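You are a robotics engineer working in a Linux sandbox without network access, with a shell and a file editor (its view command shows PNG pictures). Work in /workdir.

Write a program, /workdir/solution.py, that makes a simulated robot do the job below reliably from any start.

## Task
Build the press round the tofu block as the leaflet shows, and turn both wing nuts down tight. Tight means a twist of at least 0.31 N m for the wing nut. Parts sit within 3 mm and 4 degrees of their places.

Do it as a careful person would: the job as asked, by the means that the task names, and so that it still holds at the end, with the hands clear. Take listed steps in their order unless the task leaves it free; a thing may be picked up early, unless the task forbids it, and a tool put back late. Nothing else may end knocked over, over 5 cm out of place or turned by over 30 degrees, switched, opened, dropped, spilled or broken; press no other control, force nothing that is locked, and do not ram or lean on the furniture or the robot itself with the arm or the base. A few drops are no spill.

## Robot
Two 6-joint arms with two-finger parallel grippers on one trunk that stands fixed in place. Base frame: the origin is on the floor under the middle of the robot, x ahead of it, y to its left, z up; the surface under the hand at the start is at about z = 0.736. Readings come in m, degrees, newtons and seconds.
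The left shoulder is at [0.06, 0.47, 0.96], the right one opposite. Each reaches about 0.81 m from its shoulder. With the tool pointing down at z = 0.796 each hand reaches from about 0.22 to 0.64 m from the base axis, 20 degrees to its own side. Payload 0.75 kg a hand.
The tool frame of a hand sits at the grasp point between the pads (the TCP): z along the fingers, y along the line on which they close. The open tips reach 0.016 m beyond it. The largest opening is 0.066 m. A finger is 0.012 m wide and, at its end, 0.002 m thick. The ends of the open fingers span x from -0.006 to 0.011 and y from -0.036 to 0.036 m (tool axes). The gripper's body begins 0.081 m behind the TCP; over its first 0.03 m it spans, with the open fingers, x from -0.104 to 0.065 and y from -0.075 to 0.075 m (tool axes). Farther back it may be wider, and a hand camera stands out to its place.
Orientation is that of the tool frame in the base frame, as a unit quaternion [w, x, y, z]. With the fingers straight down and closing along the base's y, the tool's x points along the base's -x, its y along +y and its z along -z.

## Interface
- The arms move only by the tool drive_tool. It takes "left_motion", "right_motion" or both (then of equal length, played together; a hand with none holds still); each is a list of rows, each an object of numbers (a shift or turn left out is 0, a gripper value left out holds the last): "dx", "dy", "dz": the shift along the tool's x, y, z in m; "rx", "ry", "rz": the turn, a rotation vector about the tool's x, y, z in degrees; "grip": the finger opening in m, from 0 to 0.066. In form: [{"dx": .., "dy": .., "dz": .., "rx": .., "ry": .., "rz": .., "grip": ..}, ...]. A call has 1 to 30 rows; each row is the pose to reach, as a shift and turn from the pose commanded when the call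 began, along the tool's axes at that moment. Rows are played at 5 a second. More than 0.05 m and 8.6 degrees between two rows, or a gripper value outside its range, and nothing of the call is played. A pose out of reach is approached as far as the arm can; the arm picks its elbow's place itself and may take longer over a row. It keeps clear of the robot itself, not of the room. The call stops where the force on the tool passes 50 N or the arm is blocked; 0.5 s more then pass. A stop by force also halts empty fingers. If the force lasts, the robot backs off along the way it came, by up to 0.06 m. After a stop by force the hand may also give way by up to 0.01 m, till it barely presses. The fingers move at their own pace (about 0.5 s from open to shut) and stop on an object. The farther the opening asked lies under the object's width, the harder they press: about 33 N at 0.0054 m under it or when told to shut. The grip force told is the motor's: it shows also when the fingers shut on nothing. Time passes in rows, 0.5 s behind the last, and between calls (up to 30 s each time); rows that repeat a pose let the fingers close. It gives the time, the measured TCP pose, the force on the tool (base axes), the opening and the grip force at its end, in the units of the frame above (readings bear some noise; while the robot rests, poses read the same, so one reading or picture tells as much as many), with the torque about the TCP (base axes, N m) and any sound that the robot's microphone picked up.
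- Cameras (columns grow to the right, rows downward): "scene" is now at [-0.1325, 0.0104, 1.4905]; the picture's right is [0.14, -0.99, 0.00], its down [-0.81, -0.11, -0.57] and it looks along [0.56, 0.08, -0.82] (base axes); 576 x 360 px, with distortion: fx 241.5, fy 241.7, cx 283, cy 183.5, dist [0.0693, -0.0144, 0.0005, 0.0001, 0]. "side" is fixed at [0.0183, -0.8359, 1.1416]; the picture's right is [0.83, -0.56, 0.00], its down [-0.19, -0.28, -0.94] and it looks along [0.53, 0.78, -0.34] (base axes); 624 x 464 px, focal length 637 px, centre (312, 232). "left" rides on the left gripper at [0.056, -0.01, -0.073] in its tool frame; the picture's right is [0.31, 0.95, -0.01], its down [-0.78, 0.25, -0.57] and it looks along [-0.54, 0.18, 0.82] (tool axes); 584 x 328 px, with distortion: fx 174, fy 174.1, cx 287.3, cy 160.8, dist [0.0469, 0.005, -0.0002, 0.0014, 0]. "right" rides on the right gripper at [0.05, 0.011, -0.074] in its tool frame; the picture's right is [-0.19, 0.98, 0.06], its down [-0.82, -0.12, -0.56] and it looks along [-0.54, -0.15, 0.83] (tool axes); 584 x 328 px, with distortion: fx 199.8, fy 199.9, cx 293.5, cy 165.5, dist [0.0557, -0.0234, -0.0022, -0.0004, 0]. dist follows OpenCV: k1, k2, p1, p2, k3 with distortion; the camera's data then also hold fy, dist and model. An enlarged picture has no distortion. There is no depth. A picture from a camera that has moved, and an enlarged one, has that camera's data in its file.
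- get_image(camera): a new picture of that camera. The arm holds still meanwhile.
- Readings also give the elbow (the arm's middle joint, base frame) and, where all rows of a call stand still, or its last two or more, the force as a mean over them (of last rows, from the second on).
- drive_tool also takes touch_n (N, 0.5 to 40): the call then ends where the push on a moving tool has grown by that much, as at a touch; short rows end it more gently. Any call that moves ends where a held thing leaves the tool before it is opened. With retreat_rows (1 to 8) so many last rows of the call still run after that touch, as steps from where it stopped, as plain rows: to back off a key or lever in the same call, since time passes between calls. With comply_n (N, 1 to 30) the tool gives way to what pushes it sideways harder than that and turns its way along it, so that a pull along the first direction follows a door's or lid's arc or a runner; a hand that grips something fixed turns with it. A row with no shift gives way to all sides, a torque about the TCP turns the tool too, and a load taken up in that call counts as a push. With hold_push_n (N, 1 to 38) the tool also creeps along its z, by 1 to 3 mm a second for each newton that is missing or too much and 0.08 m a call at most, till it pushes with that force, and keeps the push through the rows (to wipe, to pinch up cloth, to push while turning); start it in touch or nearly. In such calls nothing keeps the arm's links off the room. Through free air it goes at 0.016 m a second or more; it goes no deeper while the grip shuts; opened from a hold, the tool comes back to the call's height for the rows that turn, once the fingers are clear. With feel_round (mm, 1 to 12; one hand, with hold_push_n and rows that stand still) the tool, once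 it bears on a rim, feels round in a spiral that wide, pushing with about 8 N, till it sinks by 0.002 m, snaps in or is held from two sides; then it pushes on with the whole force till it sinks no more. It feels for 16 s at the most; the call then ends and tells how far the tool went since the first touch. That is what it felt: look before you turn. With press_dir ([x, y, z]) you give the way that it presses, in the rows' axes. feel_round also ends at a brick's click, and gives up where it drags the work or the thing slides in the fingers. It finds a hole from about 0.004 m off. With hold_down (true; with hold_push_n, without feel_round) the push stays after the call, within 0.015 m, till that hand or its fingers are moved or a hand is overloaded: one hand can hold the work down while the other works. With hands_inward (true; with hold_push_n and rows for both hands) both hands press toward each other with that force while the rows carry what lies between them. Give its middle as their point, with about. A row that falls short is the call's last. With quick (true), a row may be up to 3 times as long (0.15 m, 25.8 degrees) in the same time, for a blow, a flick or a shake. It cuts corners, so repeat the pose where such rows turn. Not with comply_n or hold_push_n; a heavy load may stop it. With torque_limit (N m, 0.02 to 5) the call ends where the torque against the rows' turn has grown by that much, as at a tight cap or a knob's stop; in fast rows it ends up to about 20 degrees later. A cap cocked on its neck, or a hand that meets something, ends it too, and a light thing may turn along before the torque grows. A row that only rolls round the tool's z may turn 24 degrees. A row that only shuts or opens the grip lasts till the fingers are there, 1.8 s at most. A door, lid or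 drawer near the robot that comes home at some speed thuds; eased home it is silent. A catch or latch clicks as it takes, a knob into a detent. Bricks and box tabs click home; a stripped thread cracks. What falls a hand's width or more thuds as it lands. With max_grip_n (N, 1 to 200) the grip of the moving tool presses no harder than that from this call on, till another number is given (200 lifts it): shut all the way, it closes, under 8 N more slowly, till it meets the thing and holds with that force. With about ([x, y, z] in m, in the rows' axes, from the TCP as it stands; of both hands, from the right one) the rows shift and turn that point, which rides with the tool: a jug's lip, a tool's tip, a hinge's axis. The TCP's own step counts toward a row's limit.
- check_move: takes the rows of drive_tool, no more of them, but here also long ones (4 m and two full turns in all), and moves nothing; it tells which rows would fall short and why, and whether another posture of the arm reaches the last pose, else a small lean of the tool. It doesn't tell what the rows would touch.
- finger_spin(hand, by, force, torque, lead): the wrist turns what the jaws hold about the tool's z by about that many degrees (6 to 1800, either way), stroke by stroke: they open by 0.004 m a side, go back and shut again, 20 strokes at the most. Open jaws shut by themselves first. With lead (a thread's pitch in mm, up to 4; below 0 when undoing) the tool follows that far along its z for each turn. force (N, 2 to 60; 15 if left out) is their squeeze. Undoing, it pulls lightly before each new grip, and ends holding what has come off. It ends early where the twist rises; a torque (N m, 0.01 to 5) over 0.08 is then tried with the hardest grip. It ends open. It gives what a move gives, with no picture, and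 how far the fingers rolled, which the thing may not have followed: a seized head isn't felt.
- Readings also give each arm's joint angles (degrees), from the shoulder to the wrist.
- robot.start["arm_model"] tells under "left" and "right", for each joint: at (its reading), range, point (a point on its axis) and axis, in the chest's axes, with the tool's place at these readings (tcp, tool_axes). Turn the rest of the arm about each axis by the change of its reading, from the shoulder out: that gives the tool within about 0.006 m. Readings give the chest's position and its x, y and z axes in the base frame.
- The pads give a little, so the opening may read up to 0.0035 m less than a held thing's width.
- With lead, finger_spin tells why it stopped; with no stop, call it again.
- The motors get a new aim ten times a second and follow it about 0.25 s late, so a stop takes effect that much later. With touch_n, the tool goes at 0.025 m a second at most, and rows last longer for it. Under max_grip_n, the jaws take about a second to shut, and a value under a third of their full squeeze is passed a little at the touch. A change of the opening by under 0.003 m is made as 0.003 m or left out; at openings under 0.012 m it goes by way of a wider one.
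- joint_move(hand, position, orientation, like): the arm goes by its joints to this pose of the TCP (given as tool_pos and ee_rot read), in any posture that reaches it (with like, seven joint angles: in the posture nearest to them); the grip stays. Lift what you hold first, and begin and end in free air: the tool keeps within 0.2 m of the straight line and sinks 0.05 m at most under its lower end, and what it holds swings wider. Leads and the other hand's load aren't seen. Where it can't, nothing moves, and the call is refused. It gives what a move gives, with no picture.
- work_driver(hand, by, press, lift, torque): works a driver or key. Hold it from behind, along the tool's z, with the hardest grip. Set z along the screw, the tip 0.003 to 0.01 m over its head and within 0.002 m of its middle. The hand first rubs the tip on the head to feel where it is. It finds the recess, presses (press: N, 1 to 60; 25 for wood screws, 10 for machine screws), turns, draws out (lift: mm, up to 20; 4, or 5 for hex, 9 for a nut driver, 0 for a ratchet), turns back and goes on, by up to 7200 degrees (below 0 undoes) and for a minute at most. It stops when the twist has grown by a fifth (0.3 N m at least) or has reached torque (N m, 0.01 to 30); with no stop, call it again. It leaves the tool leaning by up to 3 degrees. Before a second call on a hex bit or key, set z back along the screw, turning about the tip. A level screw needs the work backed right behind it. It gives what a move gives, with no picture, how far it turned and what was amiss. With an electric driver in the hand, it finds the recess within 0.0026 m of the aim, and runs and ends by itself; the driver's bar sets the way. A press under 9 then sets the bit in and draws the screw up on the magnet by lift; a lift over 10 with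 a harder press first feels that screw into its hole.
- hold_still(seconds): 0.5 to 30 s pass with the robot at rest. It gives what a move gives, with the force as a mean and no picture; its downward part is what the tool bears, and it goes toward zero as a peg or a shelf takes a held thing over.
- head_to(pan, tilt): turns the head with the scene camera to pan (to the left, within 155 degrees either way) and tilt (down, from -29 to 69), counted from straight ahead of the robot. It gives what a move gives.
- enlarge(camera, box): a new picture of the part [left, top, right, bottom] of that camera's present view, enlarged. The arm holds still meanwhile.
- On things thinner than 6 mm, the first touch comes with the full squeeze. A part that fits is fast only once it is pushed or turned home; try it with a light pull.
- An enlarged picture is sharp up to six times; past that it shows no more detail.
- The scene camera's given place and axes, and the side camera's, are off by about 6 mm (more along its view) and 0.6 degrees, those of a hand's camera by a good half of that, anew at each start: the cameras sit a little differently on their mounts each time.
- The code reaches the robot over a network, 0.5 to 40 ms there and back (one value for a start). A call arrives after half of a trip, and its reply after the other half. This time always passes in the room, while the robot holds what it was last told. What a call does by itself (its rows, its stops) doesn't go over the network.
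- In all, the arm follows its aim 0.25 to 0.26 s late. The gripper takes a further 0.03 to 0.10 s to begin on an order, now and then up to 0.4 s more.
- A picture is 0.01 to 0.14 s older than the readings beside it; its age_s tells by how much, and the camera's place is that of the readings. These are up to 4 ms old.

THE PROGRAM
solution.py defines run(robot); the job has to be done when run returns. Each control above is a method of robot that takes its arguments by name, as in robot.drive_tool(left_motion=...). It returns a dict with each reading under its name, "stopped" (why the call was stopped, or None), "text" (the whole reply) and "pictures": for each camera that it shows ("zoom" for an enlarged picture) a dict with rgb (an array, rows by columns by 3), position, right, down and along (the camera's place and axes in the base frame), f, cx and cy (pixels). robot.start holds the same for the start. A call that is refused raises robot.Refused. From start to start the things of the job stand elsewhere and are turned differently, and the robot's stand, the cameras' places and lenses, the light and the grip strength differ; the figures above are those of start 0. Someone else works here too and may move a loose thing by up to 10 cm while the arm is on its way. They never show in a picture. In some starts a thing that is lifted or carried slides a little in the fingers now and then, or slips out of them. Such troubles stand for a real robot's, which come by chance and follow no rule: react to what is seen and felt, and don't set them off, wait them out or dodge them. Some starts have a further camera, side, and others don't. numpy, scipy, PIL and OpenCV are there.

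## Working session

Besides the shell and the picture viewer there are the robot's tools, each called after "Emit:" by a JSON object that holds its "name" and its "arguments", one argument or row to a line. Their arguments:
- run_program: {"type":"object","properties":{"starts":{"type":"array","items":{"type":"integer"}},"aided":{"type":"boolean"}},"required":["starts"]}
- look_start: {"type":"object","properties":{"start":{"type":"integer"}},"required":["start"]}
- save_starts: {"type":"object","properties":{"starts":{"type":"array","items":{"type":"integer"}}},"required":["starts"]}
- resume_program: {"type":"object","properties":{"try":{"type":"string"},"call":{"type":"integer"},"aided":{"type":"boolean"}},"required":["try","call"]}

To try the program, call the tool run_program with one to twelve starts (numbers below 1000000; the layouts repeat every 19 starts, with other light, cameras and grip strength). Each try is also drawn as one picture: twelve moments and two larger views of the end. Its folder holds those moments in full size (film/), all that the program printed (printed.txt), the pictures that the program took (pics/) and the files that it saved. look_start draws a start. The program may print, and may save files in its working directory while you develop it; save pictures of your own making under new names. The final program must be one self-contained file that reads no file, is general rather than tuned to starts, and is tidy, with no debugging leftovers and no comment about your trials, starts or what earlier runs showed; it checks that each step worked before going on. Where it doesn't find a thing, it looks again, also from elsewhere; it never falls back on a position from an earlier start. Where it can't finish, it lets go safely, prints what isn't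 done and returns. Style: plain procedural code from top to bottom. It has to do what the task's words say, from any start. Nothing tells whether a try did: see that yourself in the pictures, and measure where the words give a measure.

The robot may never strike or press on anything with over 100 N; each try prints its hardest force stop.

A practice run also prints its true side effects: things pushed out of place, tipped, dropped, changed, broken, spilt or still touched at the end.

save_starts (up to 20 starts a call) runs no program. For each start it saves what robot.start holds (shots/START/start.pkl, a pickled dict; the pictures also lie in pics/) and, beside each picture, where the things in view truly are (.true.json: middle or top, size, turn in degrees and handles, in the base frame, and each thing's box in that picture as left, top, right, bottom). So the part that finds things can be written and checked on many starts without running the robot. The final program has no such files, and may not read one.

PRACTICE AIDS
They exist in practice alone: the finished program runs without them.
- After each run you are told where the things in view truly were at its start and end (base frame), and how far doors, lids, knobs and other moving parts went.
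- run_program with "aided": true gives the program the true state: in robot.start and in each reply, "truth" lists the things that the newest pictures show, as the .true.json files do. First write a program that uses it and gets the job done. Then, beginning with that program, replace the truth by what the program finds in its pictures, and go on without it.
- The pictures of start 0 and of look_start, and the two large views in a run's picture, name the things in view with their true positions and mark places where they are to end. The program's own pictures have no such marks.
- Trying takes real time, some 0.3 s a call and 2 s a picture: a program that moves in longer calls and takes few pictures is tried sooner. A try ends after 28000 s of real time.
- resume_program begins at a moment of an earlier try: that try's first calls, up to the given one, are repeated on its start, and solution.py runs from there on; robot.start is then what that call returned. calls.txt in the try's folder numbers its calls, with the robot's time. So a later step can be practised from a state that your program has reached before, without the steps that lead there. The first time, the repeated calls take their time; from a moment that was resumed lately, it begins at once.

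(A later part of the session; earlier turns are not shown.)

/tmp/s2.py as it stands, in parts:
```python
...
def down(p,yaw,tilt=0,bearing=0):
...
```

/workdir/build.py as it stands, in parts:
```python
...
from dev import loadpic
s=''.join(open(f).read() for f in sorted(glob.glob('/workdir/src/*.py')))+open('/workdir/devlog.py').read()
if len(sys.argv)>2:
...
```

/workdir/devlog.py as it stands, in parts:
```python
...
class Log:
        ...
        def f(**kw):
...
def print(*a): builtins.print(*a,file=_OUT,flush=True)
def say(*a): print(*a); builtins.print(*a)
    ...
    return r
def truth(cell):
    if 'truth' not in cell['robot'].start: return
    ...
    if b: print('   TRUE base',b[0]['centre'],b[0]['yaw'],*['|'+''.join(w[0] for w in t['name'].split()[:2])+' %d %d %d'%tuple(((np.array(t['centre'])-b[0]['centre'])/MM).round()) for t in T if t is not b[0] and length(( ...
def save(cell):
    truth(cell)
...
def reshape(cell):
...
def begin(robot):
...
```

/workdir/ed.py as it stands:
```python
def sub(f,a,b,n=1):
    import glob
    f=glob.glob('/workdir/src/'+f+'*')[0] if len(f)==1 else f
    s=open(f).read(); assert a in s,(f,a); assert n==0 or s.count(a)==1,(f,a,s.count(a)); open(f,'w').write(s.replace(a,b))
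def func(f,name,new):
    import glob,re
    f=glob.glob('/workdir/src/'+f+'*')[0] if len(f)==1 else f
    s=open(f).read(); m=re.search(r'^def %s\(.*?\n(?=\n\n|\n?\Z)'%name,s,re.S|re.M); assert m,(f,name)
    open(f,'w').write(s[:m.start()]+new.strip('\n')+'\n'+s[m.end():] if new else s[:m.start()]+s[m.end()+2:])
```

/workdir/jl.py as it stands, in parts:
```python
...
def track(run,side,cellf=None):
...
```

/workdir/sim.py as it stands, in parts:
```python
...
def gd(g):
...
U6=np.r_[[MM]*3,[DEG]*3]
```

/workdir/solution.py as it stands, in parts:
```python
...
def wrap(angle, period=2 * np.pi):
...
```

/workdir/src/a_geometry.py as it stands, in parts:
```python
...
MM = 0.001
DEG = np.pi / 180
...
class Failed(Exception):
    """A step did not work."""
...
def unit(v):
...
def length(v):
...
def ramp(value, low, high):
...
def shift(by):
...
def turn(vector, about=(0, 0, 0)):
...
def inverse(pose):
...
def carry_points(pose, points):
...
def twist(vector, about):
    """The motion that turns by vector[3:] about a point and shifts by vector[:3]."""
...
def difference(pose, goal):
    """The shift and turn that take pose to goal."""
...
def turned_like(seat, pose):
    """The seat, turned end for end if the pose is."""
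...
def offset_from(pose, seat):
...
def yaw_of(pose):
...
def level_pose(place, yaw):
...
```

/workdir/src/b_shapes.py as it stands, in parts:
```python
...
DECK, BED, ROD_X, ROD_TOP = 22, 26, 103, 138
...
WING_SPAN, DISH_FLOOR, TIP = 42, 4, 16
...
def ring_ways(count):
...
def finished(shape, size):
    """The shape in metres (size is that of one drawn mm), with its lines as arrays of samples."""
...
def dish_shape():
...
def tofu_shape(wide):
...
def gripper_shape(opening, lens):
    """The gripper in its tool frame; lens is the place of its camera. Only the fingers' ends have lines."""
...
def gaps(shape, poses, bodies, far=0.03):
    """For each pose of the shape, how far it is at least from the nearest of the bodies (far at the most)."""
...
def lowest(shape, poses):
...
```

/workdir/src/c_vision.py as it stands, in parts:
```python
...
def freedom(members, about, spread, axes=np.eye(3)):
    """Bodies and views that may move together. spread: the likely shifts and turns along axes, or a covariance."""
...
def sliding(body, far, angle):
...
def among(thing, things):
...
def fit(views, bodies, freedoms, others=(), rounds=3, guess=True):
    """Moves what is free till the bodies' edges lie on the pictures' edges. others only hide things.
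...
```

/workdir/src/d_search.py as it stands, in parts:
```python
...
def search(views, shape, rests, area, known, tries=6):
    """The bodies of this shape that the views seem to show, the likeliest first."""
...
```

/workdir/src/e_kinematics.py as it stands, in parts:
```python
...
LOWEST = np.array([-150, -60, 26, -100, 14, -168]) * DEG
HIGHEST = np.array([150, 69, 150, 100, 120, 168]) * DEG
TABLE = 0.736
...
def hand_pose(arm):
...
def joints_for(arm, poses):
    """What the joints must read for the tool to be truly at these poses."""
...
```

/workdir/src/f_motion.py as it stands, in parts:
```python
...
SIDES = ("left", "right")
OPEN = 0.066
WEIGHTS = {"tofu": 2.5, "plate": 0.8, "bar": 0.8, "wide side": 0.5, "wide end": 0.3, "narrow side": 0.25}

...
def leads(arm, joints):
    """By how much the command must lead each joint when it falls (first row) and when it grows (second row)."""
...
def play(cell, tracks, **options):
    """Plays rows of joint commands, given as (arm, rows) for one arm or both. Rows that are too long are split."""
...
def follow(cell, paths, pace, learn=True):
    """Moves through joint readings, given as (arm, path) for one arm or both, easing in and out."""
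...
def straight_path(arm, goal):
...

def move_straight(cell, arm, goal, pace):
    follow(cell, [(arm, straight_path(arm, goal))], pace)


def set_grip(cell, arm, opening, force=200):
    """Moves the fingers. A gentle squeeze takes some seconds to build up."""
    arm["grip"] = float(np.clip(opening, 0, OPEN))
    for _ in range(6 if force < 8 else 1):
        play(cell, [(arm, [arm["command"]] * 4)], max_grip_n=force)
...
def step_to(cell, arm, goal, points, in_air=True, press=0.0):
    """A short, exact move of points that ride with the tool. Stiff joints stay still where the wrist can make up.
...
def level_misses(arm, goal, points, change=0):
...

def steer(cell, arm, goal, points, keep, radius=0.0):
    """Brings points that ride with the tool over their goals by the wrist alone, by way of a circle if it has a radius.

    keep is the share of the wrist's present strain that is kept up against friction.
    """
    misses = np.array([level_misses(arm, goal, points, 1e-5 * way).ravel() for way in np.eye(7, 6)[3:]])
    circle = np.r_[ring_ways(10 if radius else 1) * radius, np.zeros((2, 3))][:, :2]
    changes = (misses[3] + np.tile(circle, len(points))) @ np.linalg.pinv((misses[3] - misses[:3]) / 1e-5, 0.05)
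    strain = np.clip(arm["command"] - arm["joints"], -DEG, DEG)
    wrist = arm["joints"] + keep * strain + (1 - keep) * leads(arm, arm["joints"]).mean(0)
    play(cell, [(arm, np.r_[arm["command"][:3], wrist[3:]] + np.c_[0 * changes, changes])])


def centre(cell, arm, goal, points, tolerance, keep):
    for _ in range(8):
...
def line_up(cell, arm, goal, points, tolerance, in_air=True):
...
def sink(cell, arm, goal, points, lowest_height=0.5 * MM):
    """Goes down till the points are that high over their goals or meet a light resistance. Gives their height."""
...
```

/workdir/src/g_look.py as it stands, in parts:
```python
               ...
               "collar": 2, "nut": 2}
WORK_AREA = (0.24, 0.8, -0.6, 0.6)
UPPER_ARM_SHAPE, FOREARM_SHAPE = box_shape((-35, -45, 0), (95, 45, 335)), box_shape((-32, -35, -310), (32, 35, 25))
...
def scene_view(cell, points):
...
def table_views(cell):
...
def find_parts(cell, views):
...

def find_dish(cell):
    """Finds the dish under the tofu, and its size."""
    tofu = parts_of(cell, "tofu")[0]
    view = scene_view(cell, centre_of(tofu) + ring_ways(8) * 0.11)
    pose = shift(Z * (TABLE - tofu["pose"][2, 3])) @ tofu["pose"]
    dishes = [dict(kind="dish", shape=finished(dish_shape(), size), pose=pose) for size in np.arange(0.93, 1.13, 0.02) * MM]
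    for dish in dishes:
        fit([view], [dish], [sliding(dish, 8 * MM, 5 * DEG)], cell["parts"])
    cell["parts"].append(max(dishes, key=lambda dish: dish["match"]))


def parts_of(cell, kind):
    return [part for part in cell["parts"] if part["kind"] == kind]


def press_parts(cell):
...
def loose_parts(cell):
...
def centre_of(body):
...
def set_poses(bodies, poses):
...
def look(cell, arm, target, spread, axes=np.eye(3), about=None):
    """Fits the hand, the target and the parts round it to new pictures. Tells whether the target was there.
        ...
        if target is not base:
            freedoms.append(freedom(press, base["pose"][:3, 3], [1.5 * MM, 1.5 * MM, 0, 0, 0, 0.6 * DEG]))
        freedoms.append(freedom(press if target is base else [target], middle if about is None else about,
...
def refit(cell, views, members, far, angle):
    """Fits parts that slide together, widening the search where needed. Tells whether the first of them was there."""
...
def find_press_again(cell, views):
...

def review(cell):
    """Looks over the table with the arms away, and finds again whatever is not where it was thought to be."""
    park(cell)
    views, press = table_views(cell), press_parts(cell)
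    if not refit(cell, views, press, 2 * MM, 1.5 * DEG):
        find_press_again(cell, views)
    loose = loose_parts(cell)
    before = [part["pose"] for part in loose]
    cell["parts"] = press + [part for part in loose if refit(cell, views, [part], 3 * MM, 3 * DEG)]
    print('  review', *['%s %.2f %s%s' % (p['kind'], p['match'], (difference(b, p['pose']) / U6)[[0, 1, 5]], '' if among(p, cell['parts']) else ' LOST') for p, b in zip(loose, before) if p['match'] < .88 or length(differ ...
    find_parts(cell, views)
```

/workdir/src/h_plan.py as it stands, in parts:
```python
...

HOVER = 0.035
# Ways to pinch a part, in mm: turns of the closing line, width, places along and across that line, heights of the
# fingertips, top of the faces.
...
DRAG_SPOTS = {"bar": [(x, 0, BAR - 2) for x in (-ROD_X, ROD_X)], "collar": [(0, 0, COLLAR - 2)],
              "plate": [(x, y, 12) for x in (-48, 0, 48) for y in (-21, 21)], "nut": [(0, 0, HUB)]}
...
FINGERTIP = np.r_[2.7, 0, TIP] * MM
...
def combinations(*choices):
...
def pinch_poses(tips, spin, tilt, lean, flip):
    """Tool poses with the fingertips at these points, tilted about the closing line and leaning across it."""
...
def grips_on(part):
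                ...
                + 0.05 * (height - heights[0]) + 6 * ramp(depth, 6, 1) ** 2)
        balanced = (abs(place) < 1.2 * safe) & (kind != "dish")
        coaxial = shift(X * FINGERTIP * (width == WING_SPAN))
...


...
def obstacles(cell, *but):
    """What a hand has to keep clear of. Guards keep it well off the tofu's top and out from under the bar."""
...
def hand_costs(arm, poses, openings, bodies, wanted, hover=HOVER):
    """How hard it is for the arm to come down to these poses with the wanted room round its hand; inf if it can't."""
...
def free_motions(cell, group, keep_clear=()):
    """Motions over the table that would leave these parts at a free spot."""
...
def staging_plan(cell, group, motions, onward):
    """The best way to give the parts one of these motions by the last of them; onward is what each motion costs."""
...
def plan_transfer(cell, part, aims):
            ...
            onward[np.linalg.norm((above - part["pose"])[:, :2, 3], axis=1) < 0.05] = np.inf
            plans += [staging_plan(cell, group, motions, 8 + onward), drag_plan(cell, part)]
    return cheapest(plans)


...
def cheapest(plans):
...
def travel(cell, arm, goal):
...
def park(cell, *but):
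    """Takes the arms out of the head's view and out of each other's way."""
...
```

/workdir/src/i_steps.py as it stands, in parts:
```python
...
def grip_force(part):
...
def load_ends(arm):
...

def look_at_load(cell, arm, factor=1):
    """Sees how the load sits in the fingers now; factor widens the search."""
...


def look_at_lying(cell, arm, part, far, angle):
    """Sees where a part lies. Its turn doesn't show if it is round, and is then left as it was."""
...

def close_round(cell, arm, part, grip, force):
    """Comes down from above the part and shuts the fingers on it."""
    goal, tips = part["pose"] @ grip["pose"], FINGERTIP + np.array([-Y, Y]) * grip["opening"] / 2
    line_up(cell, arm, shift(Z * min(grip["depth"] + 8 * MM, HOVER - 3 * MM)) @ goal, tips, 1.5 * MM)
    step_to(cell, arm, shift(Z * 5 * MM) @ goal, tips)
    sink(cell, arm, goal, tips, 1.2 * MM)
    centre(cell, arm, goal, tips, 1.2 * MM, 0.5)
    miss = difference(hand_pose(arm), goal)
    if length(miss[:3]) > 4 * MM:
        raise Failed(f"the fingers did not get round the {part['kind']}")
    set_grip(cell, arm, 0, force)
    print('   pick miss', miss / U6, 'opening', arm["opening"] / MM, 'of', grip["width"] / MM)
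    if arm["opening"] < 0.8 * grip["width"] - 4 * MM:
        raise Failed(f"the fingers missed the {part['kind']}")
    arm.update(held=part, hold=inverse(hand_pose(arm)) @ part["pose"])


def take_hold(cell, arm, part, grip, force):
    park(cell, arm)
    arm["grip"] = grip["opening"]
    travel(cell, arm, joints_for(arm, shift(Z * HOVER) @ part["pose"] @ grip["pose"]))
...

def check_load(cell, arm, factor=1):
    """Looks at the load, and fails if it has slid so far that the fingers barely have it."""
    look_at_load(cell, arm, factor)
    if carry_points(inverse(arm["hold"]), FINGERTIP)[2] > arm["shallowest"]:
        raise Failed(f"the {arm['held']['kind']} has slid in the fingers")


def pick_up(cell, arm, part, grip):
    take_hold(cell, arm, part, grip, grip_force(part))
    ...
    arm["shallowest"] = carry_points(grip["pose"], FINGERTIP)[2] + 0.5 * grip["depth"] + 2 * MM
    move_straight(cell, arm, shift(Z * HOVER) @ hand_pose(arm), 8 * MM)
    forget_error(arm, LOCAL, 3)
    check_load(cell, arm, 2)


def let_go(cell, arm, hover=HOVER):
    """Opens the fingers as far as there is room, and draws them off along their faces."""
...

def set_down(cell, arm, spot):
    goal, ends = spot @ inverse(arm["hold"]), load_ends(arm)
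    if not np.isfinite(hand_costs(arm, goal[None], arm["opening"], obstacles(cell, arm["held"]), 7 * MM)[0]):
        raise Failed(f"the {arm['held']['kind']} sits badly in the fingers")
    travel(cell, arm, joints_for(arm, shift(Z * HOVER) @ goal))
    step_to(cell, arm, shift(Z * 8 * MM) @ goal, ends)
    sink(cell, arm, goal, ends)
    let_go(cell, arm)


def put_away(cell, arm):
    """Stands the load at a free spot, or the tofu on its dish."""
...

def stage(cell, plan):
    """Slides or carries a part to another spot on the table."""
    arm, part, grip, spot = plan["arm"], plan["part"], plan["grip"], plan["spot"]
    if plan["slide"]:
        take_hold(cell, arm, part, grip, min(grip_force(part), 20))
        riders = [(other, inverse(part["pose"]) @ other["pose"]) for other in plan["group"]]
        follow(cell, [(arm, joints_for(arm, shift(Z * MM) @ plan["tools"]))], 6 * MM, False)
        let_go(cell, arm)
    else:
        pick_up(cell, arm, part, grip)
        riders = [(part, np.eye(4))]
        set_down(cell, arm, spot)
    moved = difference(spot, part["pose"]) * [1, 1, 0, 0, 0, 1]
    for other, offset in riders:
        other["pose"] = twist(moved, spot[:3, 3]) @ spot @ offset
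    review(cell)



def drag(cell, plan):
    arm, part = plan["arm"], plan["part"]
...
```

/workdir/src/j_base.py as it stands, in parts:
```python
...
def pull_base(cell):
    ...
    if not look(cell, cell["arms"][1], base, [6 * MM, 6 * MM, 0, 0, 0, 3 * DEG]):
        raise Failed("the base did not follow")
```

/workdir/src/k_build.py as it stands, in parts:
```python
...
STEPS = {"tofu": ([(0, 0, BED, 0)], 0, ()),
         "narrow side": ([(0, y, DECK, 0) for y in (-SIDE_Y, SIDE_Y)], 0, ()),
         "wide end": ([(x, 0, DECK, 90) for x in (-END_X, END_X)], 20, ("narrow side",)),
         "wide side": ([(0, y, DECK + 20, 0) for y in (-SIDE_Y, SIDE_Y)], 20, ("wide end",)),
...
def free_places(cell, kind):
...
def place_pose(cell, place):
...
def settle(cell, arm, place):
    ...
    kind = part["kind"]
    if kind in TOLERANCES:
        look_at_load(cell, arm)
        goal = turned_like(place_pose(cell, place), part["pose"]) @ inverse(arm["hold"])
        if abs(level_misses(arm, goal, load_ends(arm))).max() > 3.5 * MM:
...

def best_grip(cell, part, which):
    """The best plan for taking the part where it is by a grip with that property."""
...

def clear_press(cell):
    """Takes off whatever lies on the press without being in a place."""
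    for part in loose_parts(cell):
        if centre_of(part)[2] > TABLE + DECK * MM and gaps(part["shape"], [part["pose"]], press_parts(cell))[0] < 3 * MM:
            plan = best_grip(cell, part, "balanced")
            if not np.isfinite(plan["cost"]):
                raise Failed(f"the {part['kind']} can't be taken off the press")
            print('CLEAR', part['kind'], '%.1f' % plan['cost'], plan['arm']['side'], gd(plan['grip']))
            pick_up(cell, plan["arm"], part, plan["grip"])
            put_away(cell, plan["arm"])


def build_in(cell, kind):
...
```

```bash
cd /workdir && cat > /tmp/e.py <<'E'
from ed import *
func('f','steer','''
def steer(cell, arm, goal, points, keep, radius=0.0):
    """Brings points that ride with the tool over their goals by the wrist alone, by way of a circle if it has a radius.

    keep is the share of the joints' strain that is kept up against friction. With none, the wrist goes slack while
    the arm presses on.
    """
    misses = np.array([level_misses(arm, goal, points, 1e-5 * way).ravel() for way in np.eye(7, 6)[3:]])
    circle = np.r_[ring_ways(10 if radius else 1) * radius, np.zeros((2, 3))][:, :2]
    changes = (misses[3] + np.tile(circle, len(points))) @ np.linalg.pinv((misses[3] - misses[:3]) / 1e-5, 0.05)
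    strain = np.clip(arm["command"] - arm["joints"], -DEG, DEG)
    eased = arm["joints"] + keep * strain + (1 - keep) * leads(arm, arm["joints"]).mean(0)
    play(cell, [(arm, np.r_[(eased if keep else arm["command"])[:3], eased[3:]] + np.c_[0 * changes, changes])])
''')
func('f','move_straight','''
def move_straight(cell, arm, goal, pace):
    follow(cell, [(arm, straight_path(arm, goal))], pace)


def rise(cell, arm):
    move_straight(cell, arm, shift(Z * HOVER) @ hand_pose(arm), 8 * MM)
''')
sub('f','OPEN = 0.066\n','OPEN, HOVER = 0.066, 0.035\n')
sub('h','HOVER = 0.035\n','')
sub('g','WORK_AREA = (0.24, 0.8, -0.6, 0.6)','WORK_AREA = (0.24, 0.85, -0.6, 0.6)')
sub('g','''freedom(press, base["pose"][:3, 3], [1.5 * MM, 1.5 * MM, 0, 0, 0, 0.6 * DEG]))''','''freedom(press, base["pose"][:3, 3], factor * np.r_[1.5 * MM, 1.5 * MM, 0, 0, 0, 0.6 * DEG]))''')
sub('h','''(abs(place) < 1.2 * safe) & (kind != "dish")''','''(abs(place) < 1.2 * safe) & (kind != "dish") & ((lean == 0) | (kind != "tofu"))''')
func('h','drag_plan','''
def touch_poses(arm, spot):
    """Poses of the tool, reaching out from the shoulder, in which a corner of the shut fingertips touches that spot."""
    bearing = np.arctan2(*(spot - arm["shoulder"])[1::-1]) / DEG
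    spin, tilt, flip = combinations(bearing + np.r_[-25, 0, 25], (25, 32, 39, 45, 52, 58), (0, 180))
    poses = pinch_poses(spot, spin, -tilt, 0 * tilt, flip)
    poses[:, :3, 3] += 5 * MM * poses[:, :3, 0] * np.sign(poses[:, 2:3, 0])
    return poses


def drag_plan(cell, part):
    """How to draw a part nearer with the shut fingertips pressed on its top."""
    plans, others = [], obstacles(cell, part)
    spots = np.array(DRAG_SPOTS.get(part["kind"], []), float).reshape(-1, 3) * part["shape"]["size"]
    for arm, spot, aside in itertools.product(cell["arms"], carry_points(part["pose"], spots), (-40, -20, 0, 20, 40)):
        tools = touch_poses(arm, spot)
        motion = shift(carry_points(turn(Z * aside * DEG), 0.06 * unit((arm["shoulder"] - spot) * [1, 1, 0])))
        costs = sum(hand_costs(arm, poses, 0.0, others, 7 * MM, 0.015) for poses in (tools, motion @ tools)) / 2
        costs += 7 + abs(aside) / 40 + 4 * ramp(gaps(part["shape"], [motion @ part["pose"]], others), 0.015, 0)
        plans.append(dict(cost=costs.min(), arm=arm, part=part, tool=tools[costs.argmin()], drag=motion))
    return cheapest(plans)
''')
func('i','close_round','''
def close_round(cell, arm, part, grip, force):
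    """Comes down from above the part and shuts the fingers on it."""
    goal, tips = part["pose"] @ grip["pose"], FINGERTIP + np.array([-Y, Y]) * grip["opening"] / 2
    for _ in range(2):
        line_up(cell, arm, shift(Z * min(grip["depth"] + 8 * MM, HOVER - 3 * MM)) @ goal, tips, 1.5 * MM)
        step_to(cell, arm, shift(Z * 5 * MM) @ goal, tips)
        sink(cell, arm, goal, tips, 1.2 * MM)
        centre(cell, arm, goal, tips, 1.2 * MM, 0.5)
        miss = difference(hand_pose(arm), goal)
        if length(miss[:3]) < 4 * MM:
            break
    else:
        raise Failed(f"the fingers did not get round the {part['kind']}")
    set_grip(cell, arm, 0, force)
    print('   pick miss', miss / U6, 'opening', arm["opening"] / MM, 'of', grip["width"] / MM)
    if arm["opening"] < 0.8 * grip["width"] - 4 * MM:
        raise Failed(f"the fingers missed the {part['kind']}")
    arm.update(held=part, hold=inverse(hand_pose(arm)) @ part["pose"], taken_from=part["pose"])
''')
sub('i','''    move_straight(cell, arm, shift(Z * HOVER) @ hand_pose(arm), 8 * MM)
    forget_error''','''    rise(cell, arm)
    forget_error''')
func('i','set_down','''
def set_down(cell, arm, spot):
    goal, ends = spot @ inverse(arm["hold"]), load_ends(arm)
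    travel(cell, arm, np.clip(joints_for(arm, shift(Z * HOVER) @ goal), LOWEST, HIGHEST))
    step_to(cell, arm, shift(Z * 8 * MM) @ goal, ends)
    sink(cell, arm, goal, ends)
    let_go(cell, arm)
''')
func('i','put_away','''
def put_away(cell, arm, near):
    """Stands the load at a free spot near that pose, or the tofu on its dish; else puts it back where it was."""
    part = arm["held"]
    part["pose"] = near = level_pose(np.r_[near[:2, 3], TABLE], yaw_of(near))
    if part["kind"] == "tofu":
        spots = np.array([dish["pose"] @ level_pose(Z * DISH_FLOOR * MM, yaw)
                          for dish in parts_of(cell, "dish") for yaw in (0, np.pi)]).reshape(-1, 4, 4)
    else:
        spots = free_motions(cell, [part]) @ near
    costs = hand_costs(arm, spots @ inverse(arm["hold"]), arm["opening"] + 0.02, obstacles(cell, part), 7 * MM)
    costs += 30 * np.linalg.norm((spots - near)[:, :3, 3], axis=1) + 3 * np.linalg.norm((spots - near)[:, :3, 0], axis=1)
    spot = spots[costs.argmin()] if np.isfinite(costs).any() else arm["taken_from"]
    set_down(cell, arm, spot)
    part["pose"] = twist(difference(spot, part["pose"]) * [1, 1, 0, 0, 0, 1], spot[:3, 3]) @ spot
''')
func('i','stage','''
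def stage(cell, plan):
    """Slides or carries a part to another spot on the table."""
    arm, part, grip, spot = plan["arm"], plan["part"], plan["grip"], plan["spot"]
    if plan["slide"]:
        take_hold(cell, arm, part, grip, min(grip_force(part), 20))
        part.setdefault("home", part["pose"])
        offsets = [inverse(part["pose"]) @ other["pose"] for other in plan["group"]]
        follow(cell, [(arm, joints_for(arm, shift(Z * MM) @ plan["tools"]))], 6 * MM, False)
        let_go(cell, arm)
        set_poses(plan["group"], twist(difference(spot, part["pose"]) * [1, 1, 0, 0, 0, 1], spot[:3, 3]) @ spot @ offsets)
    else:
        pick_up(cell, arm, part, grip)
        put_away(cell, arm, spot)
    review(cell)
''')
func('i','drag','''
def press_on(cell, arm, part, tool):
    """Presses the shut fingertips on the part, in that pose of the tool."""
    park(cell, arm)
    arm["grip"], touch = 0.0, inverse(part["pose"]) @ tool
    travel(cell, arm, joints_for(arm, shift(Z * 0.015) @ tool))
    look_at_lying(cell, arm, part, 3 * MM, 3 * DEG)
    goal = part["pose"] @ touch
    line_up(cell, arm, shift(Z * 7 * MM) @ goal, [FINGERTIP], 1.5 * MM)
    sink(cell, arm, goal, [FINGERTIP], -2 * MM)
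    step_to(cell, arm, hand_pose(arm), [FINGERTIP], False, 0.014)
    print('   pressing', difference(goal, hand_pose(arm)) / U6, cell['robot'].last[arm['side'] + '_contact_force'])


def drag(cell, plan):
    arm, part = plan["arm"], plan["part"]
    press_on(cell, arm, part, plan["tool"])
    path = straight_path(arm, plan["drag"] @ hand_pose(arm))
    follow(cell, [(arm, path + np.eye(6)[1] * 1.2 * DEG)], 4 * MM, False)
    part["pose"] = plan["drag"] @ part["pose"]
    rise(cell, arm)
    review(cell)
''')
sub('i','review(cell)\n\n\n\n','review(cell)\n\n\n')
sub('j','move_straight(cell, arm, shift(Z * HOVER) @ hand_pose(arm), 8 * MM)','rise(cell, arm)')
func('k','clear_press','''
def clear_press(cell):
    """Takes off whatever lies on the press without being in a place, from the top down."""
    for part in sorted(loose_parts(cell), key=lambda part: -centre_of(part)[2]):
        if centre_of(part)[2] > TABLE + DECK * MM and gaps(part["shape"], [part["pose"]], press_parts(cell))[0] < 0.025:
            plan = best_grip(cell, part, "balanced")
            if not np.isfinite(plan["cost"]):
                raise Failed(f"the {part['kind']} can't be taken off the press")
            print('CLEAR', part['kind'], '%.1f' % plan['cost'], plan['arm']['side'], gd(plan['grip']))
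            pick_up(cell, plan["arm"], part, plan["grip"])
            put_away(cell, plan["arm"], part["pose"])
''')
E
PYTHONPATH=$PYTHONPATH:/workdir python /tmp/e.py; cat sim.py t12.py t13.py | head -80
```

```text
from t2 import *
import time,sys
globals().update(loadsrc())
np.set_printoptions(suppress=True, linewidth=200, precision=2)
def fake(s):
    st=pickle.load(open(f'shots/{s}/start.pkl','rb')); T=json.load(open(f'shots/{s}/pics/000_scene.true.json'))['things']
    for c in('left','right','side'):
        f=f'shots/{s}/pics/000_{c}.true.json'
        if os.path.exists(f): T+=[t for t in json.load(open(f))['things'] if t['centre'] not in [u['centre'] for u in T]]
    SC=np.mean([t['size'][0]/n for t in T for k,n in(('press base',.244),('wide side board',.170),('wide end board',.106),('pressing plate',.119)) if t['name']==k]); z=T[0]['foot_top_z'][0]
    cell=dict(arms=[new_arm(st,h) for h in SIDES],built=[],parts=[dict(kind=NAME[t['name']],pose=level_pose([t['centre'][0],t['centre'][1],TABLE+(0.004 if 'tofu' in t['name'] else 0)],t['yaw']*DEG)) for t in T])
    for a in cell['arms']: a['error'][2]=TABLE-z
    resize(cell,SC*MM); cell['base']=cell['parts'][0]
    cell['front']=np.array([.225,0,TABLE]); cell['fixtures']=[dict(shape=box_shape((-200,-700,0),c),pose=shift(Z*TABLE)) for c in ((230,700,15),(181,700,140))]
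    t=cell['parts'][1]['pose']; t=t@turn(Z*np.pi*(t[1,0]<0))
    cell['parts'].append(dict(kind='dish',shape=finished(dish_shape(),1.02*MM),pose=t@shift(np.r_[{2:(-6,-2),4:(0,12),5:(3,12),8:(-10,0),1:(4,4),3:(1,1),0:(-10,-3)}.get(s,(8,-8)),-4]*MM)))
    return cell
def gd(g):
    P=g['pose']; z=P[:3,2]; return 'at %s tilt %.0f lean %.0f w%.0f o%.0f'%((carry_points(P,[.0027,0,.016])/MM).round(),np.arctan2(z[0],-z[2])/DEG,np.arcsin(z[1])/DEG,g['width']/MM,g['opening']/MM)
U6=np.r_[[MM]*3,[DEG]*3]
from sim import *
U6=np.r_[[MM]*3,[DEG]*3]
for s in map(int,sys.argv[1:]):
    cell=fake(s); track,bl=best_stand(cell); print('layout',s,round(cell['size']/MM,3),'blockers',[b['kind'] for b in bl],track[-1][:2,3],[round(rod_grip(cell,a,track[::2])[1],1) for a in cell['arms']])
    for b in bl:
        m=free_motions(cell,[b],[dict(cell['base'],pose=p) for p in track]); plan=staging_plan(cell,[b],m,0); print('  aside',plan['cost'],plan['spot'][:2,3]); b['pose']=plan['spot']
    cell['base']['pose']=track[-1]
    for kind in STEPS:
        if os.environ.get('ONLY') and kind not in os.environ['ONLY'].split(','):
            for p,pl in zip(parts_of(cell,kind),STEPS[kind][0]): p.update(place=pl,pose=place_pose(cell,pl)); cell['built'].append(p)
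        for _ in range(6):
            if not free_places(cell,kind): break
            t0=time.time(); aims=aims_for(cell,kind)
            plan=min((plan_transfer(cell,p,aims) for p in parts_of(cell,kind) if not among(p,cell['built'])),key=lambda p:p['cost'])
            if not np.isfinite(plan['cost']): print('  NO PLAN',kind); break
            p=plan['part']; print('  ',p['kind'],'%.1f'%plan['cost'],plan['arm']['side'][0],gd(plan['grip']),'%.0fs'%(time.time()-t0),end=' ')
            if 'spot' in plan:
                M=plan['spot']@inverse(p['pose']); print('slide' if plan['slide'] else 'carry',(difference(p['pose'],plan['spot'])/U6)[[0,1,5]].round())
                for q in plan['group']: q['pose']=M@q['pose']
            else:
                g=plan['grip']; c=place_costs(cell,plan['arm'],p,aims,dict(settled=g['settled'][None],width=g['width']))[:,0]; a=aims[c.argmin()]
                print('place %.1f'%c.min()); p.update(place=a['place'],pose=place_pose(cell,a['place'])); cell['built'].append(p)
from sim import *
import glob
def loadcell(run,n):
    c=pickle.load(open('%s/cell%03d.pkl'%(run,n),'rb')); c['shapes']=part_shapes(c['size'])
    for p,s in zip(c['parts'],c['sizes']): p['shape']=finished(dish_shape(),s) if p['kind']=='dish' else c['shapes'][p['kind']]
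    return c
def dishvar(L,W,H,size):
    shape = new_shape()
    add_solid(shape, box_corners((-L+3, -W+3, 0), (L-3, W-3, DISH_FLOOR)), BLUE)
    for out, along, far, half in ((X, Y, L, W-10), (-X, Y, L, W-10), (Y, X, W, L-10), (-Y, X, W, L-10)):
        a, b = out * far + along * half, out * far - along * half
        add_line(shape, a + H * Z, b + H * Z, out, Z, 1.0, BLUE)
        add_line(shape, a - 2 * out, b - 2 * out, out, -Z, 1.0, BLUE, 0.5)
        add_line(shape, a + H * Z - 3 * out, b + H * Z - 3 * out, -out, Z, 0.5, BLUE, 0.5)
        add_solid(shape, box_corners(b - 3 * out - 5 * along, a + 5 * along + H * Z), BLUE)
    return finished(shape,size)
if __name__=='__main__':
  ims=[]
  for run in ['runs/009_start21','runs/009_start24','runs/009_start4','runs/009_start8','runs/007_start1','runs/007_start3']:
    L,P=pics(run); T=[r['truth'] for n,k,r in L if n=='enlarge'][0]
    SC=np.mean([t['size'][0]/n for t in T for k,n in(('press base',.244),('wide side board',.170),('wide end board',.106),('pressing plate',.119)) if t['name']==k]); z=T[0]['foot_top_z'][0]
    ps=[loadpic(f) for cam,n,f,r,i in P if n=='enlarge']; grey=table_grey(ps[0],z)
    sv=[make_view(p,grey,camera_pose(p)) for p in ps[1:]]
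    sh=part_shapes(SC*MM); tofu=search(sv[1:2],sh['tofu'],[shift(Z*(z+.004))],WORK_AREA,[])[0]; fit(sv[1:2],[tofu],[freedom([tofu],tofu['pose'][:3,3],[.003,.003,.003,0,0,.02])])
    res=[]
    for l in [74]:
        for w in [41]:
            d=dict(shape=dishvar(l,w,8,MM),pose=shift(-Z*.004)@tofu['pose']); fit(sv[1:2],[d],[sliding(d,8*MM,DEG)],[tofu]); res.append((d['match'],l,w,d))
    res.sort(key=lambda r:-r[0]); print(run,round(SC,3),T[1]['size'],[(round(r[0],2),r[1],r[2]) for r in res[:4]],(carry_points(inverse(res[0][3]['pose']),tofu['pose'][:3,3])/MM).round())
    im=overlay(globals(),sv[1],[res[0][3]],[tofu],4); c=(project(sv[1],tofu['pose'][:3,3])[0]*4).astype(int); ims.append(im[c[1]-170:c[1]+130,c[0]-290:c[0]+290])
  montage(ims,2,'/tmp/m.png')
```

```bash
cd /workdir && cat > src/l_nuts.py <<'E'
# ---------------------------------------------------------------- the wing nuts
# A nut is run down by its wing tips, half a turn at a time. Then the fingers push its wings round till it is tight,
# while the other hand holds the base. The nuts take turns at that, for the bar would tip.

TIGHT = 0.31
WANTED_TWIST = 1.45 * TIGHT
NEARLY_DOWN = 1.5 * MM


def roll(cell, arm, angle):
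    """Turns the hand about its own axis with a slack wrist. Gives the twist that its motor meets at the end."""
    command = arm["command"] + angle * np.eye(6)[5]
    command[3:5] = (arm["joints"] + leads(arm, arm["joints"]).mean(0))[3:5]
    play(cell, [(arm, [command] * 2)])
    return -arm["twist"]


def built_nuts(cell):
    return [part for part in cell["built"] if part["kind"] == "nut"]


def nut_height(cell, nut):
    return (nut["pose"] - place_pose(cell, nut["place"]))[2, 3]


def look_at_nut(cell, nut):
    nut["pose"] = level_pose(np.r_[place_pose(cell, nut["place"])[:2, 3], nut["pose"][2, 3]], yaw_of(nut["pose"]))
    if not look(cell, nut["arm"], nut, [0.3 * MM, 0.3 * MM, 1.5 * MM, 0, 0, 5 * DEG]):
        raise Failed("a nut is not on its rod")
    print('   NUT h %.2f' % (nut_height(cell, nut) / MM), 'base', cell["base"]["pose"][:2, 3] / MM, '%.1f' % (yaw_of(cell["base"]["pose"]) / DEG))


def start_nut(cell, arm, aim):
    """Sets the nut on the tip of its rod and turns it nearly once round. Tells whether it went over the tip."""
    nut, place, middle = arm["held"], aim["place"], [arm["hold"][:3, 3]]
    sweep = HIGHEST[5] - arm["command"][5]
    for number in range(5):
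        goal = level_pose(place_pose(cell, place)[:3, 3], yaw_of(hand_pose(arm) @ arm["hold"])) @ inverse(arm["hold"])
        height = sink(cell, arm, goal, middle, 5 * MM)
        if number < 4:
            steer(cell, arm, goal, middle, 0, 1.2 * MM * (height > 8.5 * cell["size"]))
            print('   start', height / MM, roll(cell, arm, sweep / 4))
    if height > 8.5 * cell["size"]:
        step_to(cell, arm, shift(Z * 0.02) @ goal, middle)
        roll(cell, arm, -sweep)
        return False
    set_grip(cell, arm, OPEN)
    nut.update(place=place, arm=arm, pose=shift(Z * 7 * MM) @ goal @ arm["hold"], friction=[], runs=0, tight=False)
    arm["held"] = None
    return True


def wing_grip(nut, behind):
    """The pose with the closing line so far behind the nut's wings, and the hand rolled as far back as it can be."""
    grips = pinch_poses(Z * 9 * nut["shape"]["size"], *combinations([90 + behind / DEG], [0], [0], (0, 180)))
    grips = nut["pose"] @ grips @ shift(X * FINGERTIP)
    rolls = joints_for(nut["arm"], grips)[:, 5]
    return grips[np.where(rolls > LOWEST[5] + 8 * DEG, rolls, np.inf).argmin()]


def reach_nut(cell, nut):
    arm = nut["arm"]
    arm["grip"] = OPEN
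    travel(cell, arm, joints_for(arm, shift(Z * HOVER) @ wing_grip(nut, 0)))
    look_at_nut(cell, nut)
    line_up(cell, arm, shift(Z * 4 * MM) @ wing_grip(nut, 0), [FINGERTIP], 2 * MM)


def come_round(cell, nut, behind):
    """Rolls the open hand back, feels the wrist's own friction and centres the hand on the nut. Gives its height."""
    arm = nut["arm"]
    roll(cell, arm, joints_for(arm, wing_grip(nut, behind))[5] - 6 * DEG - arm["command"][5])
    nut["friction"].append(roll(cell, arm, 6 * DEG))
    look_at_nut(cell, nut)
    line_up(cell, arm, wing_grip(nut, behind), FINGERTIP + np.array([-Y, Y]) * 0.02, 0.8 * MM, False)
    return nut_height(cell, nut)


def run_down(cell, nut):
    arm = nut["arm"]
    nut["runs"] += 1
    reach_nut(cell, nut)
    for _ in range(16):
        if come_round(cell, nut, 0) < NEARLY_DOWN:
            rise(cell, arm)
            return
        set_grip(cell, arm, 0)
        if abs(arm["opening"] - WING_SPAN * cell["size"]) > 5 * MM:
            raise Failed("the fingers missed the nut's wings")
        if nut_height(cell, nut) > 6 * MM:
            step_to(cell, arm, hand_pose(arm), [FINGERTIP], False, 3 * MM)
        hold = inverse(hand_pose(arm)) @ nut["pose"]
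        for shares in (3, 2, 1):
            roll(cell, arm, (HIGHEST[5] - arm["command"][5]) / shares)
            nut["pose"] = hand_pose(arm) @ hold
        set_grip(cell, arm, OPEN)
    raise Failed("a nut does not run down")


def push_round(cell, nut):
    """Pushes the wings round in small steps till the wrist is at its end or the nut is tight. Gives how far it went."""
    arm, met = nut["arm"], 0
    set_grip(cell, arm, 24 * cell["size"])
    hold = inverse(hand_pose(arm)) @ nut["pose"] @ turn(Z * 24 * DEG)
    first = arm["joints"][5] + 24 * DEG
    log = []
    while met < WANTED_TWIST and arm["command"][5] < HIGHEST[5] - DEG:
        met = roll(cell, arm, 3 * DEG if met < 0.12 else DEG) - np.median(nut["friction"])
        nut["pose"] = hand_pose(arm) @ hold
        log.append('%.0f:%.2f' % ((arm["joints"][5] - first) / DEG, met))
    print('      stroke fr %.2f op %.1f' % (nut["friction"][-1], arm["opening"] / MM), *log)
    nut["tight"], arm["grip"], turned = met >= WANTED_TWIST, OPEN, arm["joints"][5] - first
    roll(cell, arm, -10 * DEG)
    return turned


def tighten(cell, nut, other):
    """Turns the nut till it is tight or a little lower than the other."""
    base, helper = cell["base"], next(arm for arm in cell["arms"] if arm is not nut["arm"])
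    corners = carry_points(base["pose"], np.array([(other["place"][0], y, DECK) for y in (-54, 54)]) * cell["size"])
    tools = np.concatenate([touch_poses(helper, corner) for corner in corners])
    costs = hand_costs(helper, tools, 0.0, obstacles(cell, base), 0.015)
    if not np.isfinite(costs.min()):
        raise Failed("the base can't be held")
    press_on(cell, helper, base, tools[costs.argmin()])
    reach_nut(cell, nut)
    for number in range(12):
        if come_round(cell, nut, 60 * DEG) < nut_height(cell, other) - 0.6 * MM and number:
            break
        if push_round(cell, nut) > 20 * DEG:
            other["tight"] = False
        if nut["tight"]:
            look_at_nut(cell, nut)
            break
    print('TURNED', nut['arm']['side'], nut['tight'])
    for arm in (nut["arm"], helper):
        rise(cell, arm)


E
cat > src/n_run.py <<'E'
# ---------------------------------------------------------------- the whole job

def dish_offset(cell):
    """How far the dish was slid and turned, as a share of what is allowed."""
    dish = parts_of(cell, "dish")[0]
    offset = offset_from(dish["pose"], dish.get("home", dish["pose"]))
    return max(length(offset[:2]) / 0.05, abs(offset[5]) / (30 * DEG))


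def return_dish(cell):
    review(cell)
    dish = parts_of(cell, "dish")[0]
    home = turned_like(dish["home"], dish["pose"])
    x, y, yaw = combinations(*[(-1, -0.5, 0, 0.5, 1)] * 3)
    spots = np.array([twist(offset, home[:3, 3]) @ home for offset in np.c_[x, y, np.outer(yaw, Z) * 12] * 0.02])
    costs = np.where(gaps(dish["shape"], spots, obstacles(cell, dish)) > 4 * MM, x ** 2 + y ** 2 + yaw ** 2, np.inf)
    plan = staging_plan(cell, [dish], spots @ inverse(dish["pose"]), costs)
    if not np.isfinite(plan["cost"]):
        raise Failed("the dish can't be put back")
    print('DISH', plan['cost'], gd(plan['grip']), difference(plan['spot'], home) / U6)
    stage(cell, plan)


def next_step(cell):
    """The first thing that is not done yet, as a function with its arguments; None when all is done."""
    if not cell["built"] and not cell.get("pulled"):
        return [pull_base]
    for nut in built_nuts(cell):
        if nut_height(cell, nut) > NEARLY_DOWN + MM and nut["runs"] < 3:
            return [run_down, nut]
    for kind in STEPS:
        if free_places(cell, kind):
            return [build_in, kind]
    nuts = sorted(built_nuts(cell), key=lambda nut: (nut["tight"], -nut_height(cell, nut)))
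    if not nuts[0]["tight"]:
        return [tighten] + nuts
    return [return_dish] if dish_offset(cell) > 0.72 else None


def free_hand(cell, arm):
    """Stands the load somewhere safe if there still is one, and opens the fingers."""
    part = arm["held"]
    if part and not among(part, cell["built"]) and part["kind"] != "dish":
        set_grip(cell, arm, 0, grip_force(part))
        if arm["opening"] < 2 * MM:
            cell["parts"], arm["held"] = [other for other in cell["parts"] if other is not part], None
        else:
            move_straight(cell, arm, shift(Z * 0.02) @ hand_pose(arm), 5 * MM)
            see_load(cell, arm, 3)
            put_away(cell, arm, part["pose"])
    if arm["held"] or arm["grip"] == 0:
        let_go(cell, arm)


def recover(cell):
    for arm in cell["arms"]:
        free_hand(cell, arm)
    review(cell)
    inspect(cell)


def work(cell):
    """Does step after step. Where one fails, it frees the hands, looks at everything anew and goes on from there."""
    failures = 0
    for _ in range(70):
        try:
            if failures:
                recover(cell)
            step = next_step(cell)
            if step is None:
                return
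            step[0](cell, *step[1:])
            failures = 0
            save(cell)
        except (Failed, cell["robot"].Refused) as trouble:
            print(f"Trouble: {trouble}.")
            failures += 1
            if failures > 5:
                return


E
cat > /tmp/e.py <<'E'
from ed import *
func('i','look_at_load','''
def see_load(cell, arm, factor=1):
    """Sees how the load sits in the fingers now; factor widens the search. Tells whether it was seen."""
    part, tool = arm["held"], hand_pose(arm)
    if part["kind"] == "tofu":
        part["shape"] = finished(tofu_shape(np.clip(arm["opening"] / cell["size"], 40, 50)), cell["size"])
    part["pose"] = tool @ arm["hold"]
    spread = factor * np.r_[1.5 * MM, 0.5 * MM, 1.5 * MM, 1 * DEG, 2.5 * DEG, 0.7 * DEG]
    seen = arm["opening"] > 1.5 * MM and look(cell, arm, part, spread, tool[:3, :3], carry_points(tool, Z * 0.012))
    arm["hold"] = inverse(hand_pose(arm)) @ part["pose"]
    return seen
''')
func('i','check_load','''
def check_load(cell, arm, factor=1):
    """Looks at the load, and fails if it has slid so far that the fingers barely have it."""
    if not see_load(cell, arm, factor):
        raise Failed(f"the {arm['held']['kind']} is not seen in the fingers")
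    if carry_points(inverse(arm["hold"]), FINGERTIP)[2] > arm["shallowest"]:
        raise Failed(f"the {arm['held']['kind']} has slid in the fingers")
''')
sub('k','''    if kind in TOLERANCES:
        look_at_load(cell, arm)
''','''    if kind in TOLERANCES and see_load(cell, arm):
''')
sub('j','''        raise Failed("the base did not follow")
''','''        raise Failed("the base did not follow")
    cell["pulled"] = length((base["pose"] - track[-1])[:2, 3]) < 0.015
''')
func('g','find_dish','''
def find_dish(cell):
    """Finds the dish under the tofu, and its size, unless it shows better where it was."""
    tofu, known = parts_of(cell, "tofu")[0], parts_of(cell, "dish")
    cell["parts"] = [part for part in cell["parts"] if not among(part, known)]
    view = scene_view(cell, centre_of(tofu) + ring_ways(8) * 0.11)
    pose = shift(Z * (TABLE - tofu["pose"][2, 3])) @ tofu["pose"]
    dishes = [dict(kind="dish", shape=finished(dish_shape(), size * MM), pose=pose) for size in np.arange(0.93, 1.13, 0.02)]
    for dish in dishes:
        fit([view], [dish], [sliding(dish, 8 * MM, 5 * DEG)], cell["parts"])
    print('  dish', [round(d['match'], 2) for d in known + dishes])
    cell["parts"].append(max(known + dishes, key=lambda dish: dish["match"]))
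    cell["parts"][-1].update({"home": dish["home"] for dish in known if "home" in dish})
''')
func('g','inspect','')
func('g','review','''
def review(cell):
    """Looks over the table with the arms away, and finds again whatever is not where it was thought to be."""
    park(cell)
    views, press = table_views(cell), press_parts(cell)
    if not refit(cell, views, press, 2 * MM, 1.5 * DEG):
        find_press_again(cell, views)
    loose = loose_parts(cell)
    before = [part["pose"] for part in loose]
    cell["parts"] = press + [part for part in loose_parts(cell)
                             if refit(cell, views, [part], 3 * MM, 3 * DEG) or part["kind"] == "dish"]
    print('  review', *['%s %.2f %s%s' % (p['kind'], p['match'], (difference(b, p['pose']) / U6)[[0, 1, 5]], '' if among(p, cell['parts']) else ' LOST') for p, b in zip(loose, before) if p['match'] < .88 or length(difference(b, p['pose'])[:3]) > 1.5 * MM])
    tofu_lost = not parts_of(cell, "tofu")
    find_parts(cell, views)
    if tofu_lost and parts_of(cell, "tofu"):
        find_dish(cell)
''')
sub('k','def best_grip(','''def unbuild(cell, part):
    """Counts the part and all that rests on it as not built. Tells whether that can be, which a nut on top forbids."""
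    later = list(STEPS)[list(STEPS).index(part["kind"]) + 1:]
    on_top = [other for other in cell["built"] if other["kind"] in later
              and (part["kind"] != "collar" or other["place"][0] == part["place"][0])]
    free = all(other["kind"] != "nut" for other in on_top)
    cell["built"] = [other for other in cell["built"] if not (free and among(other, on_top + [part]))]
    return free


def inspect(cell):
    """Measures the press part by part, with the arms away. A part that has left its place is looked for."""
    park(cell)
    base, press = cell["base"], press_parts(cell)
    views = [scene_view(cell, carry_points(base["pose"], 1.1 * base["shape"]["corners"]))]
    if not refit(cell, views, press, 2 * MM, 1.5 * DEG):
        raise Failed("the press is not where it was")
    fit(views, press, [sliding(part, 0.7 * MM, 0.6 * DEG) for part in press], loose_parts(cell))
    for part in [part for part in cell["built"][::-1] if part["match"] < 0.8 and part["seen"] > 40]:
        faint, angle = part["match"] < 0.5, 15 if part["kind"] == "nut" else 1.5
        print('  DOUBT', part['kind'], part['match'], part['seen'])
        if not refit(cell, views, [part], 2 * MM, angle * DEG) and faint and unbuild(cell, part):
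            cell["parts"] = [other for other in cell["parts"] if other is not part]
            raise Failed(f"the {part['kind']} has left its place")


def best_grip(''')
E
PYTHONPATH=$PYTHONPATH:/workdir python /tmp/e.py; grep -n "look_at_load" src/*.py
cat > /tmp/s.py <<'E'
T0=time.time(); _next_step=next_step
def next_step(cell):
    if time.time()-T0>3600: raise RuntimeError("dev time")
    return _next_step(cell)
def run(robot):
    import traceback
    cell=None
    try: cell=begin(robot); work(cell); inspect(cell); save(cell)
    except Exception as e: print(traceback.format_exc()); say('EXC',repr(e)[:200])
    say('built',cell and len(cell['built']),'next',cell and _next_step(cell) and _next_step(cell)[0].__name__,'real %.0f'%(time.time()-T0),'troubles',open('out.txt').read().count('Trouble'))
E
cat > /tmp/q.py <<'E'
from t13 import *
import glob
run='runs/023_start4'; n=int(sorted(glob.glob(run+'/cell*.pkl'),key=lambda f:int(f.split('cell')[1][:-4]))[-1].split('cell')[1][:-4])
cell=loadcell(run,n); print(len(cell['built'])); base=cell['base']
for helper in cell['arms']:
  for x in(-103,103):
    corners = carry_points(base["pose"], np.array([(x, y, DECK) for y in (-54, 54)]) * cell["size"])
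    tools = np.concatenate([touch_poses(helper, corner) for corner in corners])
    costs = hand_costs(helper, tools, 0.0, obstacles(cell, base), 0.015); t=tools[costs.argmin()]
    print(helper['side'],x,costs.min(),np.isfinite(costs).sum(),t[:3,3],t[:3,2],t[:3,0],(lowest(gripper_shape(0,helper['mount'][:3,3]),t)-corners[0,2])/MM)
E
PYTHONPATH=$PYTHONPATH:/workdir python /tmp/q.py
```

```text
15
left -103 inf 0 [ 0.4  -0.13  0.78] [ 0.03 -0.42 -0.91] [-0.07  0.9  -0.42] 1.1102230246251565e-13
left 103 0.5183961597120672 6 [0.3  0.09 0.78] [ 0.08 -0.62 -0.78] [-0.09  0.77 -0.63] 0.0
right -103 0.8888642000012703 5 [ 0.29 -0.13  0.77] [ 0.08  0.52 -0.85] [0.13 0.84 0.53] -1.1102230246251565e-13
right 103 inf 0 [0.41 0.08 0.78] [ 0.36  0.23 -0.91] [-0.76 -0.49 -0.42] 1.1102230246251565e-13
```

```bash
cd /workdir && grep -n "^NAME" *.py | head -2; cat > /tmp/e.py <<'E'
from ed import *
sub('l','''np.array([(other["place"][0], y, DECK) for y in (-54, 54)]) * cell["size"])''','''np.array([(1.08 * other["place"][0], y, DECK) for y in (-57, 57)]) * cell["size"])''')
s=open('devlog.py').read(); a=s.index('def truth(cell)'); b=s.index('def save(cell)')
s=s[:a]+'''KIND={'tofu block':'tofu','narrow side board':'narrow side','wide end board':'wide end','wide side board':'wide side','narrow end board':'narrow end','pressing plate':'plate','cross bar':'bar','press collar':'collar','wing nut':'nut'}
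def truth(cell,out=None):
    if 'truth' not in cell['robot'].start: return
    T=cell['robot'].get_image(camera='scene')['truth']; b=[t for t in T if t['name']=='press base']
    if not b: return
    B=inverse(level_pose(np.r_[b[0]['centre'][:2],b[0]['foot_top_z'][0]],b[0]['yaw']*DEG)); r=[]
    for t in T:
        k=KIND.get(t['name']); p=carry_points(B,np.r_[t['centre'][:2],t['foot_top_z'][0]])
        if k and abs(p[0])<.135 and abs(p[1])<.075:
            d,pl=min((((p-np.array(pl[:3])*cell['size'])/MM,pl) for pl in STEPS[k][0]),key=lambda d:length(d[0])); a=wrap(t['yaw']-b[0]['yaw']-pl[3],180)*(k not in('nut','collar'))
            r.append(''.join(w[0] for w in k.split())+(' %.1f'%length(d) if length(d)<2.3 and abs(a)<3 else ' !(%.1f %.1f %.1f %.0f)'%(*d,a)))
    (out or print)('   TRUE yaw',b[0]['yaw'],*r)
'''+s[b:]
open('devlog.py','w').write(s)
sub('/tmp/s.py','inspect(cell); save(cell)','inspect(cell); save(cell); truth(cell,say)')
E
PYTHONPATH=$PYTHONPATH:/workdir python /tmp/e.py; PYTHONPATH=$PYTHONPATH:/workdir python /tmp/q.py; python build.py /tmp/s.py; python -m pyflakes solution.py 2>&1 | head; cat > lint.py <<'E'
# undefined global names / unused functions in a file
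import sys,ast,builtins,symtable,re
src=open(sys.argv[1]).read(); top=symtable.symtable(src,'s','exec'); G={s.get_name() for s in top.get_symbols() if s.is_assigned() or s.is_imported() or s.is_namespace()}
def walk(t):
    for s in t.get_symbols():
        if s.is_global() and s.is_referenced() and s.get_name() not in G and not hasattr(builtins,s.get_name()): print('UNDEFINED',s.get_name(),'in',t.get_name())
    for c in t.get_children(): walk(c)
walk(top)
for g in sorted(G):
    if len(re.findall(r'\b%s\b'%g,src))<2 and g!='run': print('UNUSED',g)
tree=ast.parse(src); F={n.name:n for n in tree.body if isinstance(n,ast.FunctionDef)}
for n in ast.walk(tree):
    if isinstance(n,ast.Call) and isinstance(n.func,ast.Name) and n.func.id in F and not any(isinstance(a,ast.Starred) for a in n.args):
        a=F[n.func.id].args; k=len(n.args)+len(n.keywords)*(a.kwarg is None)
        if k<len(a.args)-len(a.defaults) or (k>len(a.args) and not a.vararg): print('ARGS',n.func.id,'line',n.lineno)
for f in F.values():
    st={n.id for n in ast.walk(f) if isinstance(n,ast.Name) and isinstance(n.ctx,ast.Store)}|{a.arg for a in f.args.args}; ld={n.id for n in ast.walk(f) if isinstance(n,ast.Name) and isinstance(n.ctx,ast.Load)}
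    if st-ld-{'_'}: print('unused local',f.name,st-ld-{'_'})
    if st&set(F): print('shadows',f.name,st&set(F))
E
python lint.py solution.py
```

```text
dev.py:19:NAME={'press base':'base','tofu block':'tofu','narrow side board':'narrow side','wide side board':'wide side','narrow end board':'narrow end','wide end board':'wide end','pressing plate':'plate','cross bar':'bar','press collar':'collar','wing nut':'nut'}
15
left -103 inf 0 [ 0.4  -0.13  0.78] [ 0.03 -0.42 -0.91] [-0.07  0.9  -0.42] 1.1102230246251565e-13
left 103 0.5183961597120672 6 [0.3  0.09 0.78] [ 0.08 -0.62 -0.78] [-0.09  0.77 -0.63] 0.0
right -103 0.8888642000012703 5 [ 0.29 -0.13  0.77] [ 0.08  0.52 -0.85] [0.13 0.84 0.53] -1.1102230246251565e-13
right 103 inf 0 [0.41 0.08 0.78] [ 0.36  0.23 -0.91] [-0.76 -0.49 -0.42] 1.1102230246251565e-13
python3.13: No module named pyflakes
UNDEFINED STATE in begin
shadows add_circle {'outward', 'centre'}
shadows lookout_joints {'roll', 'outward'}
```

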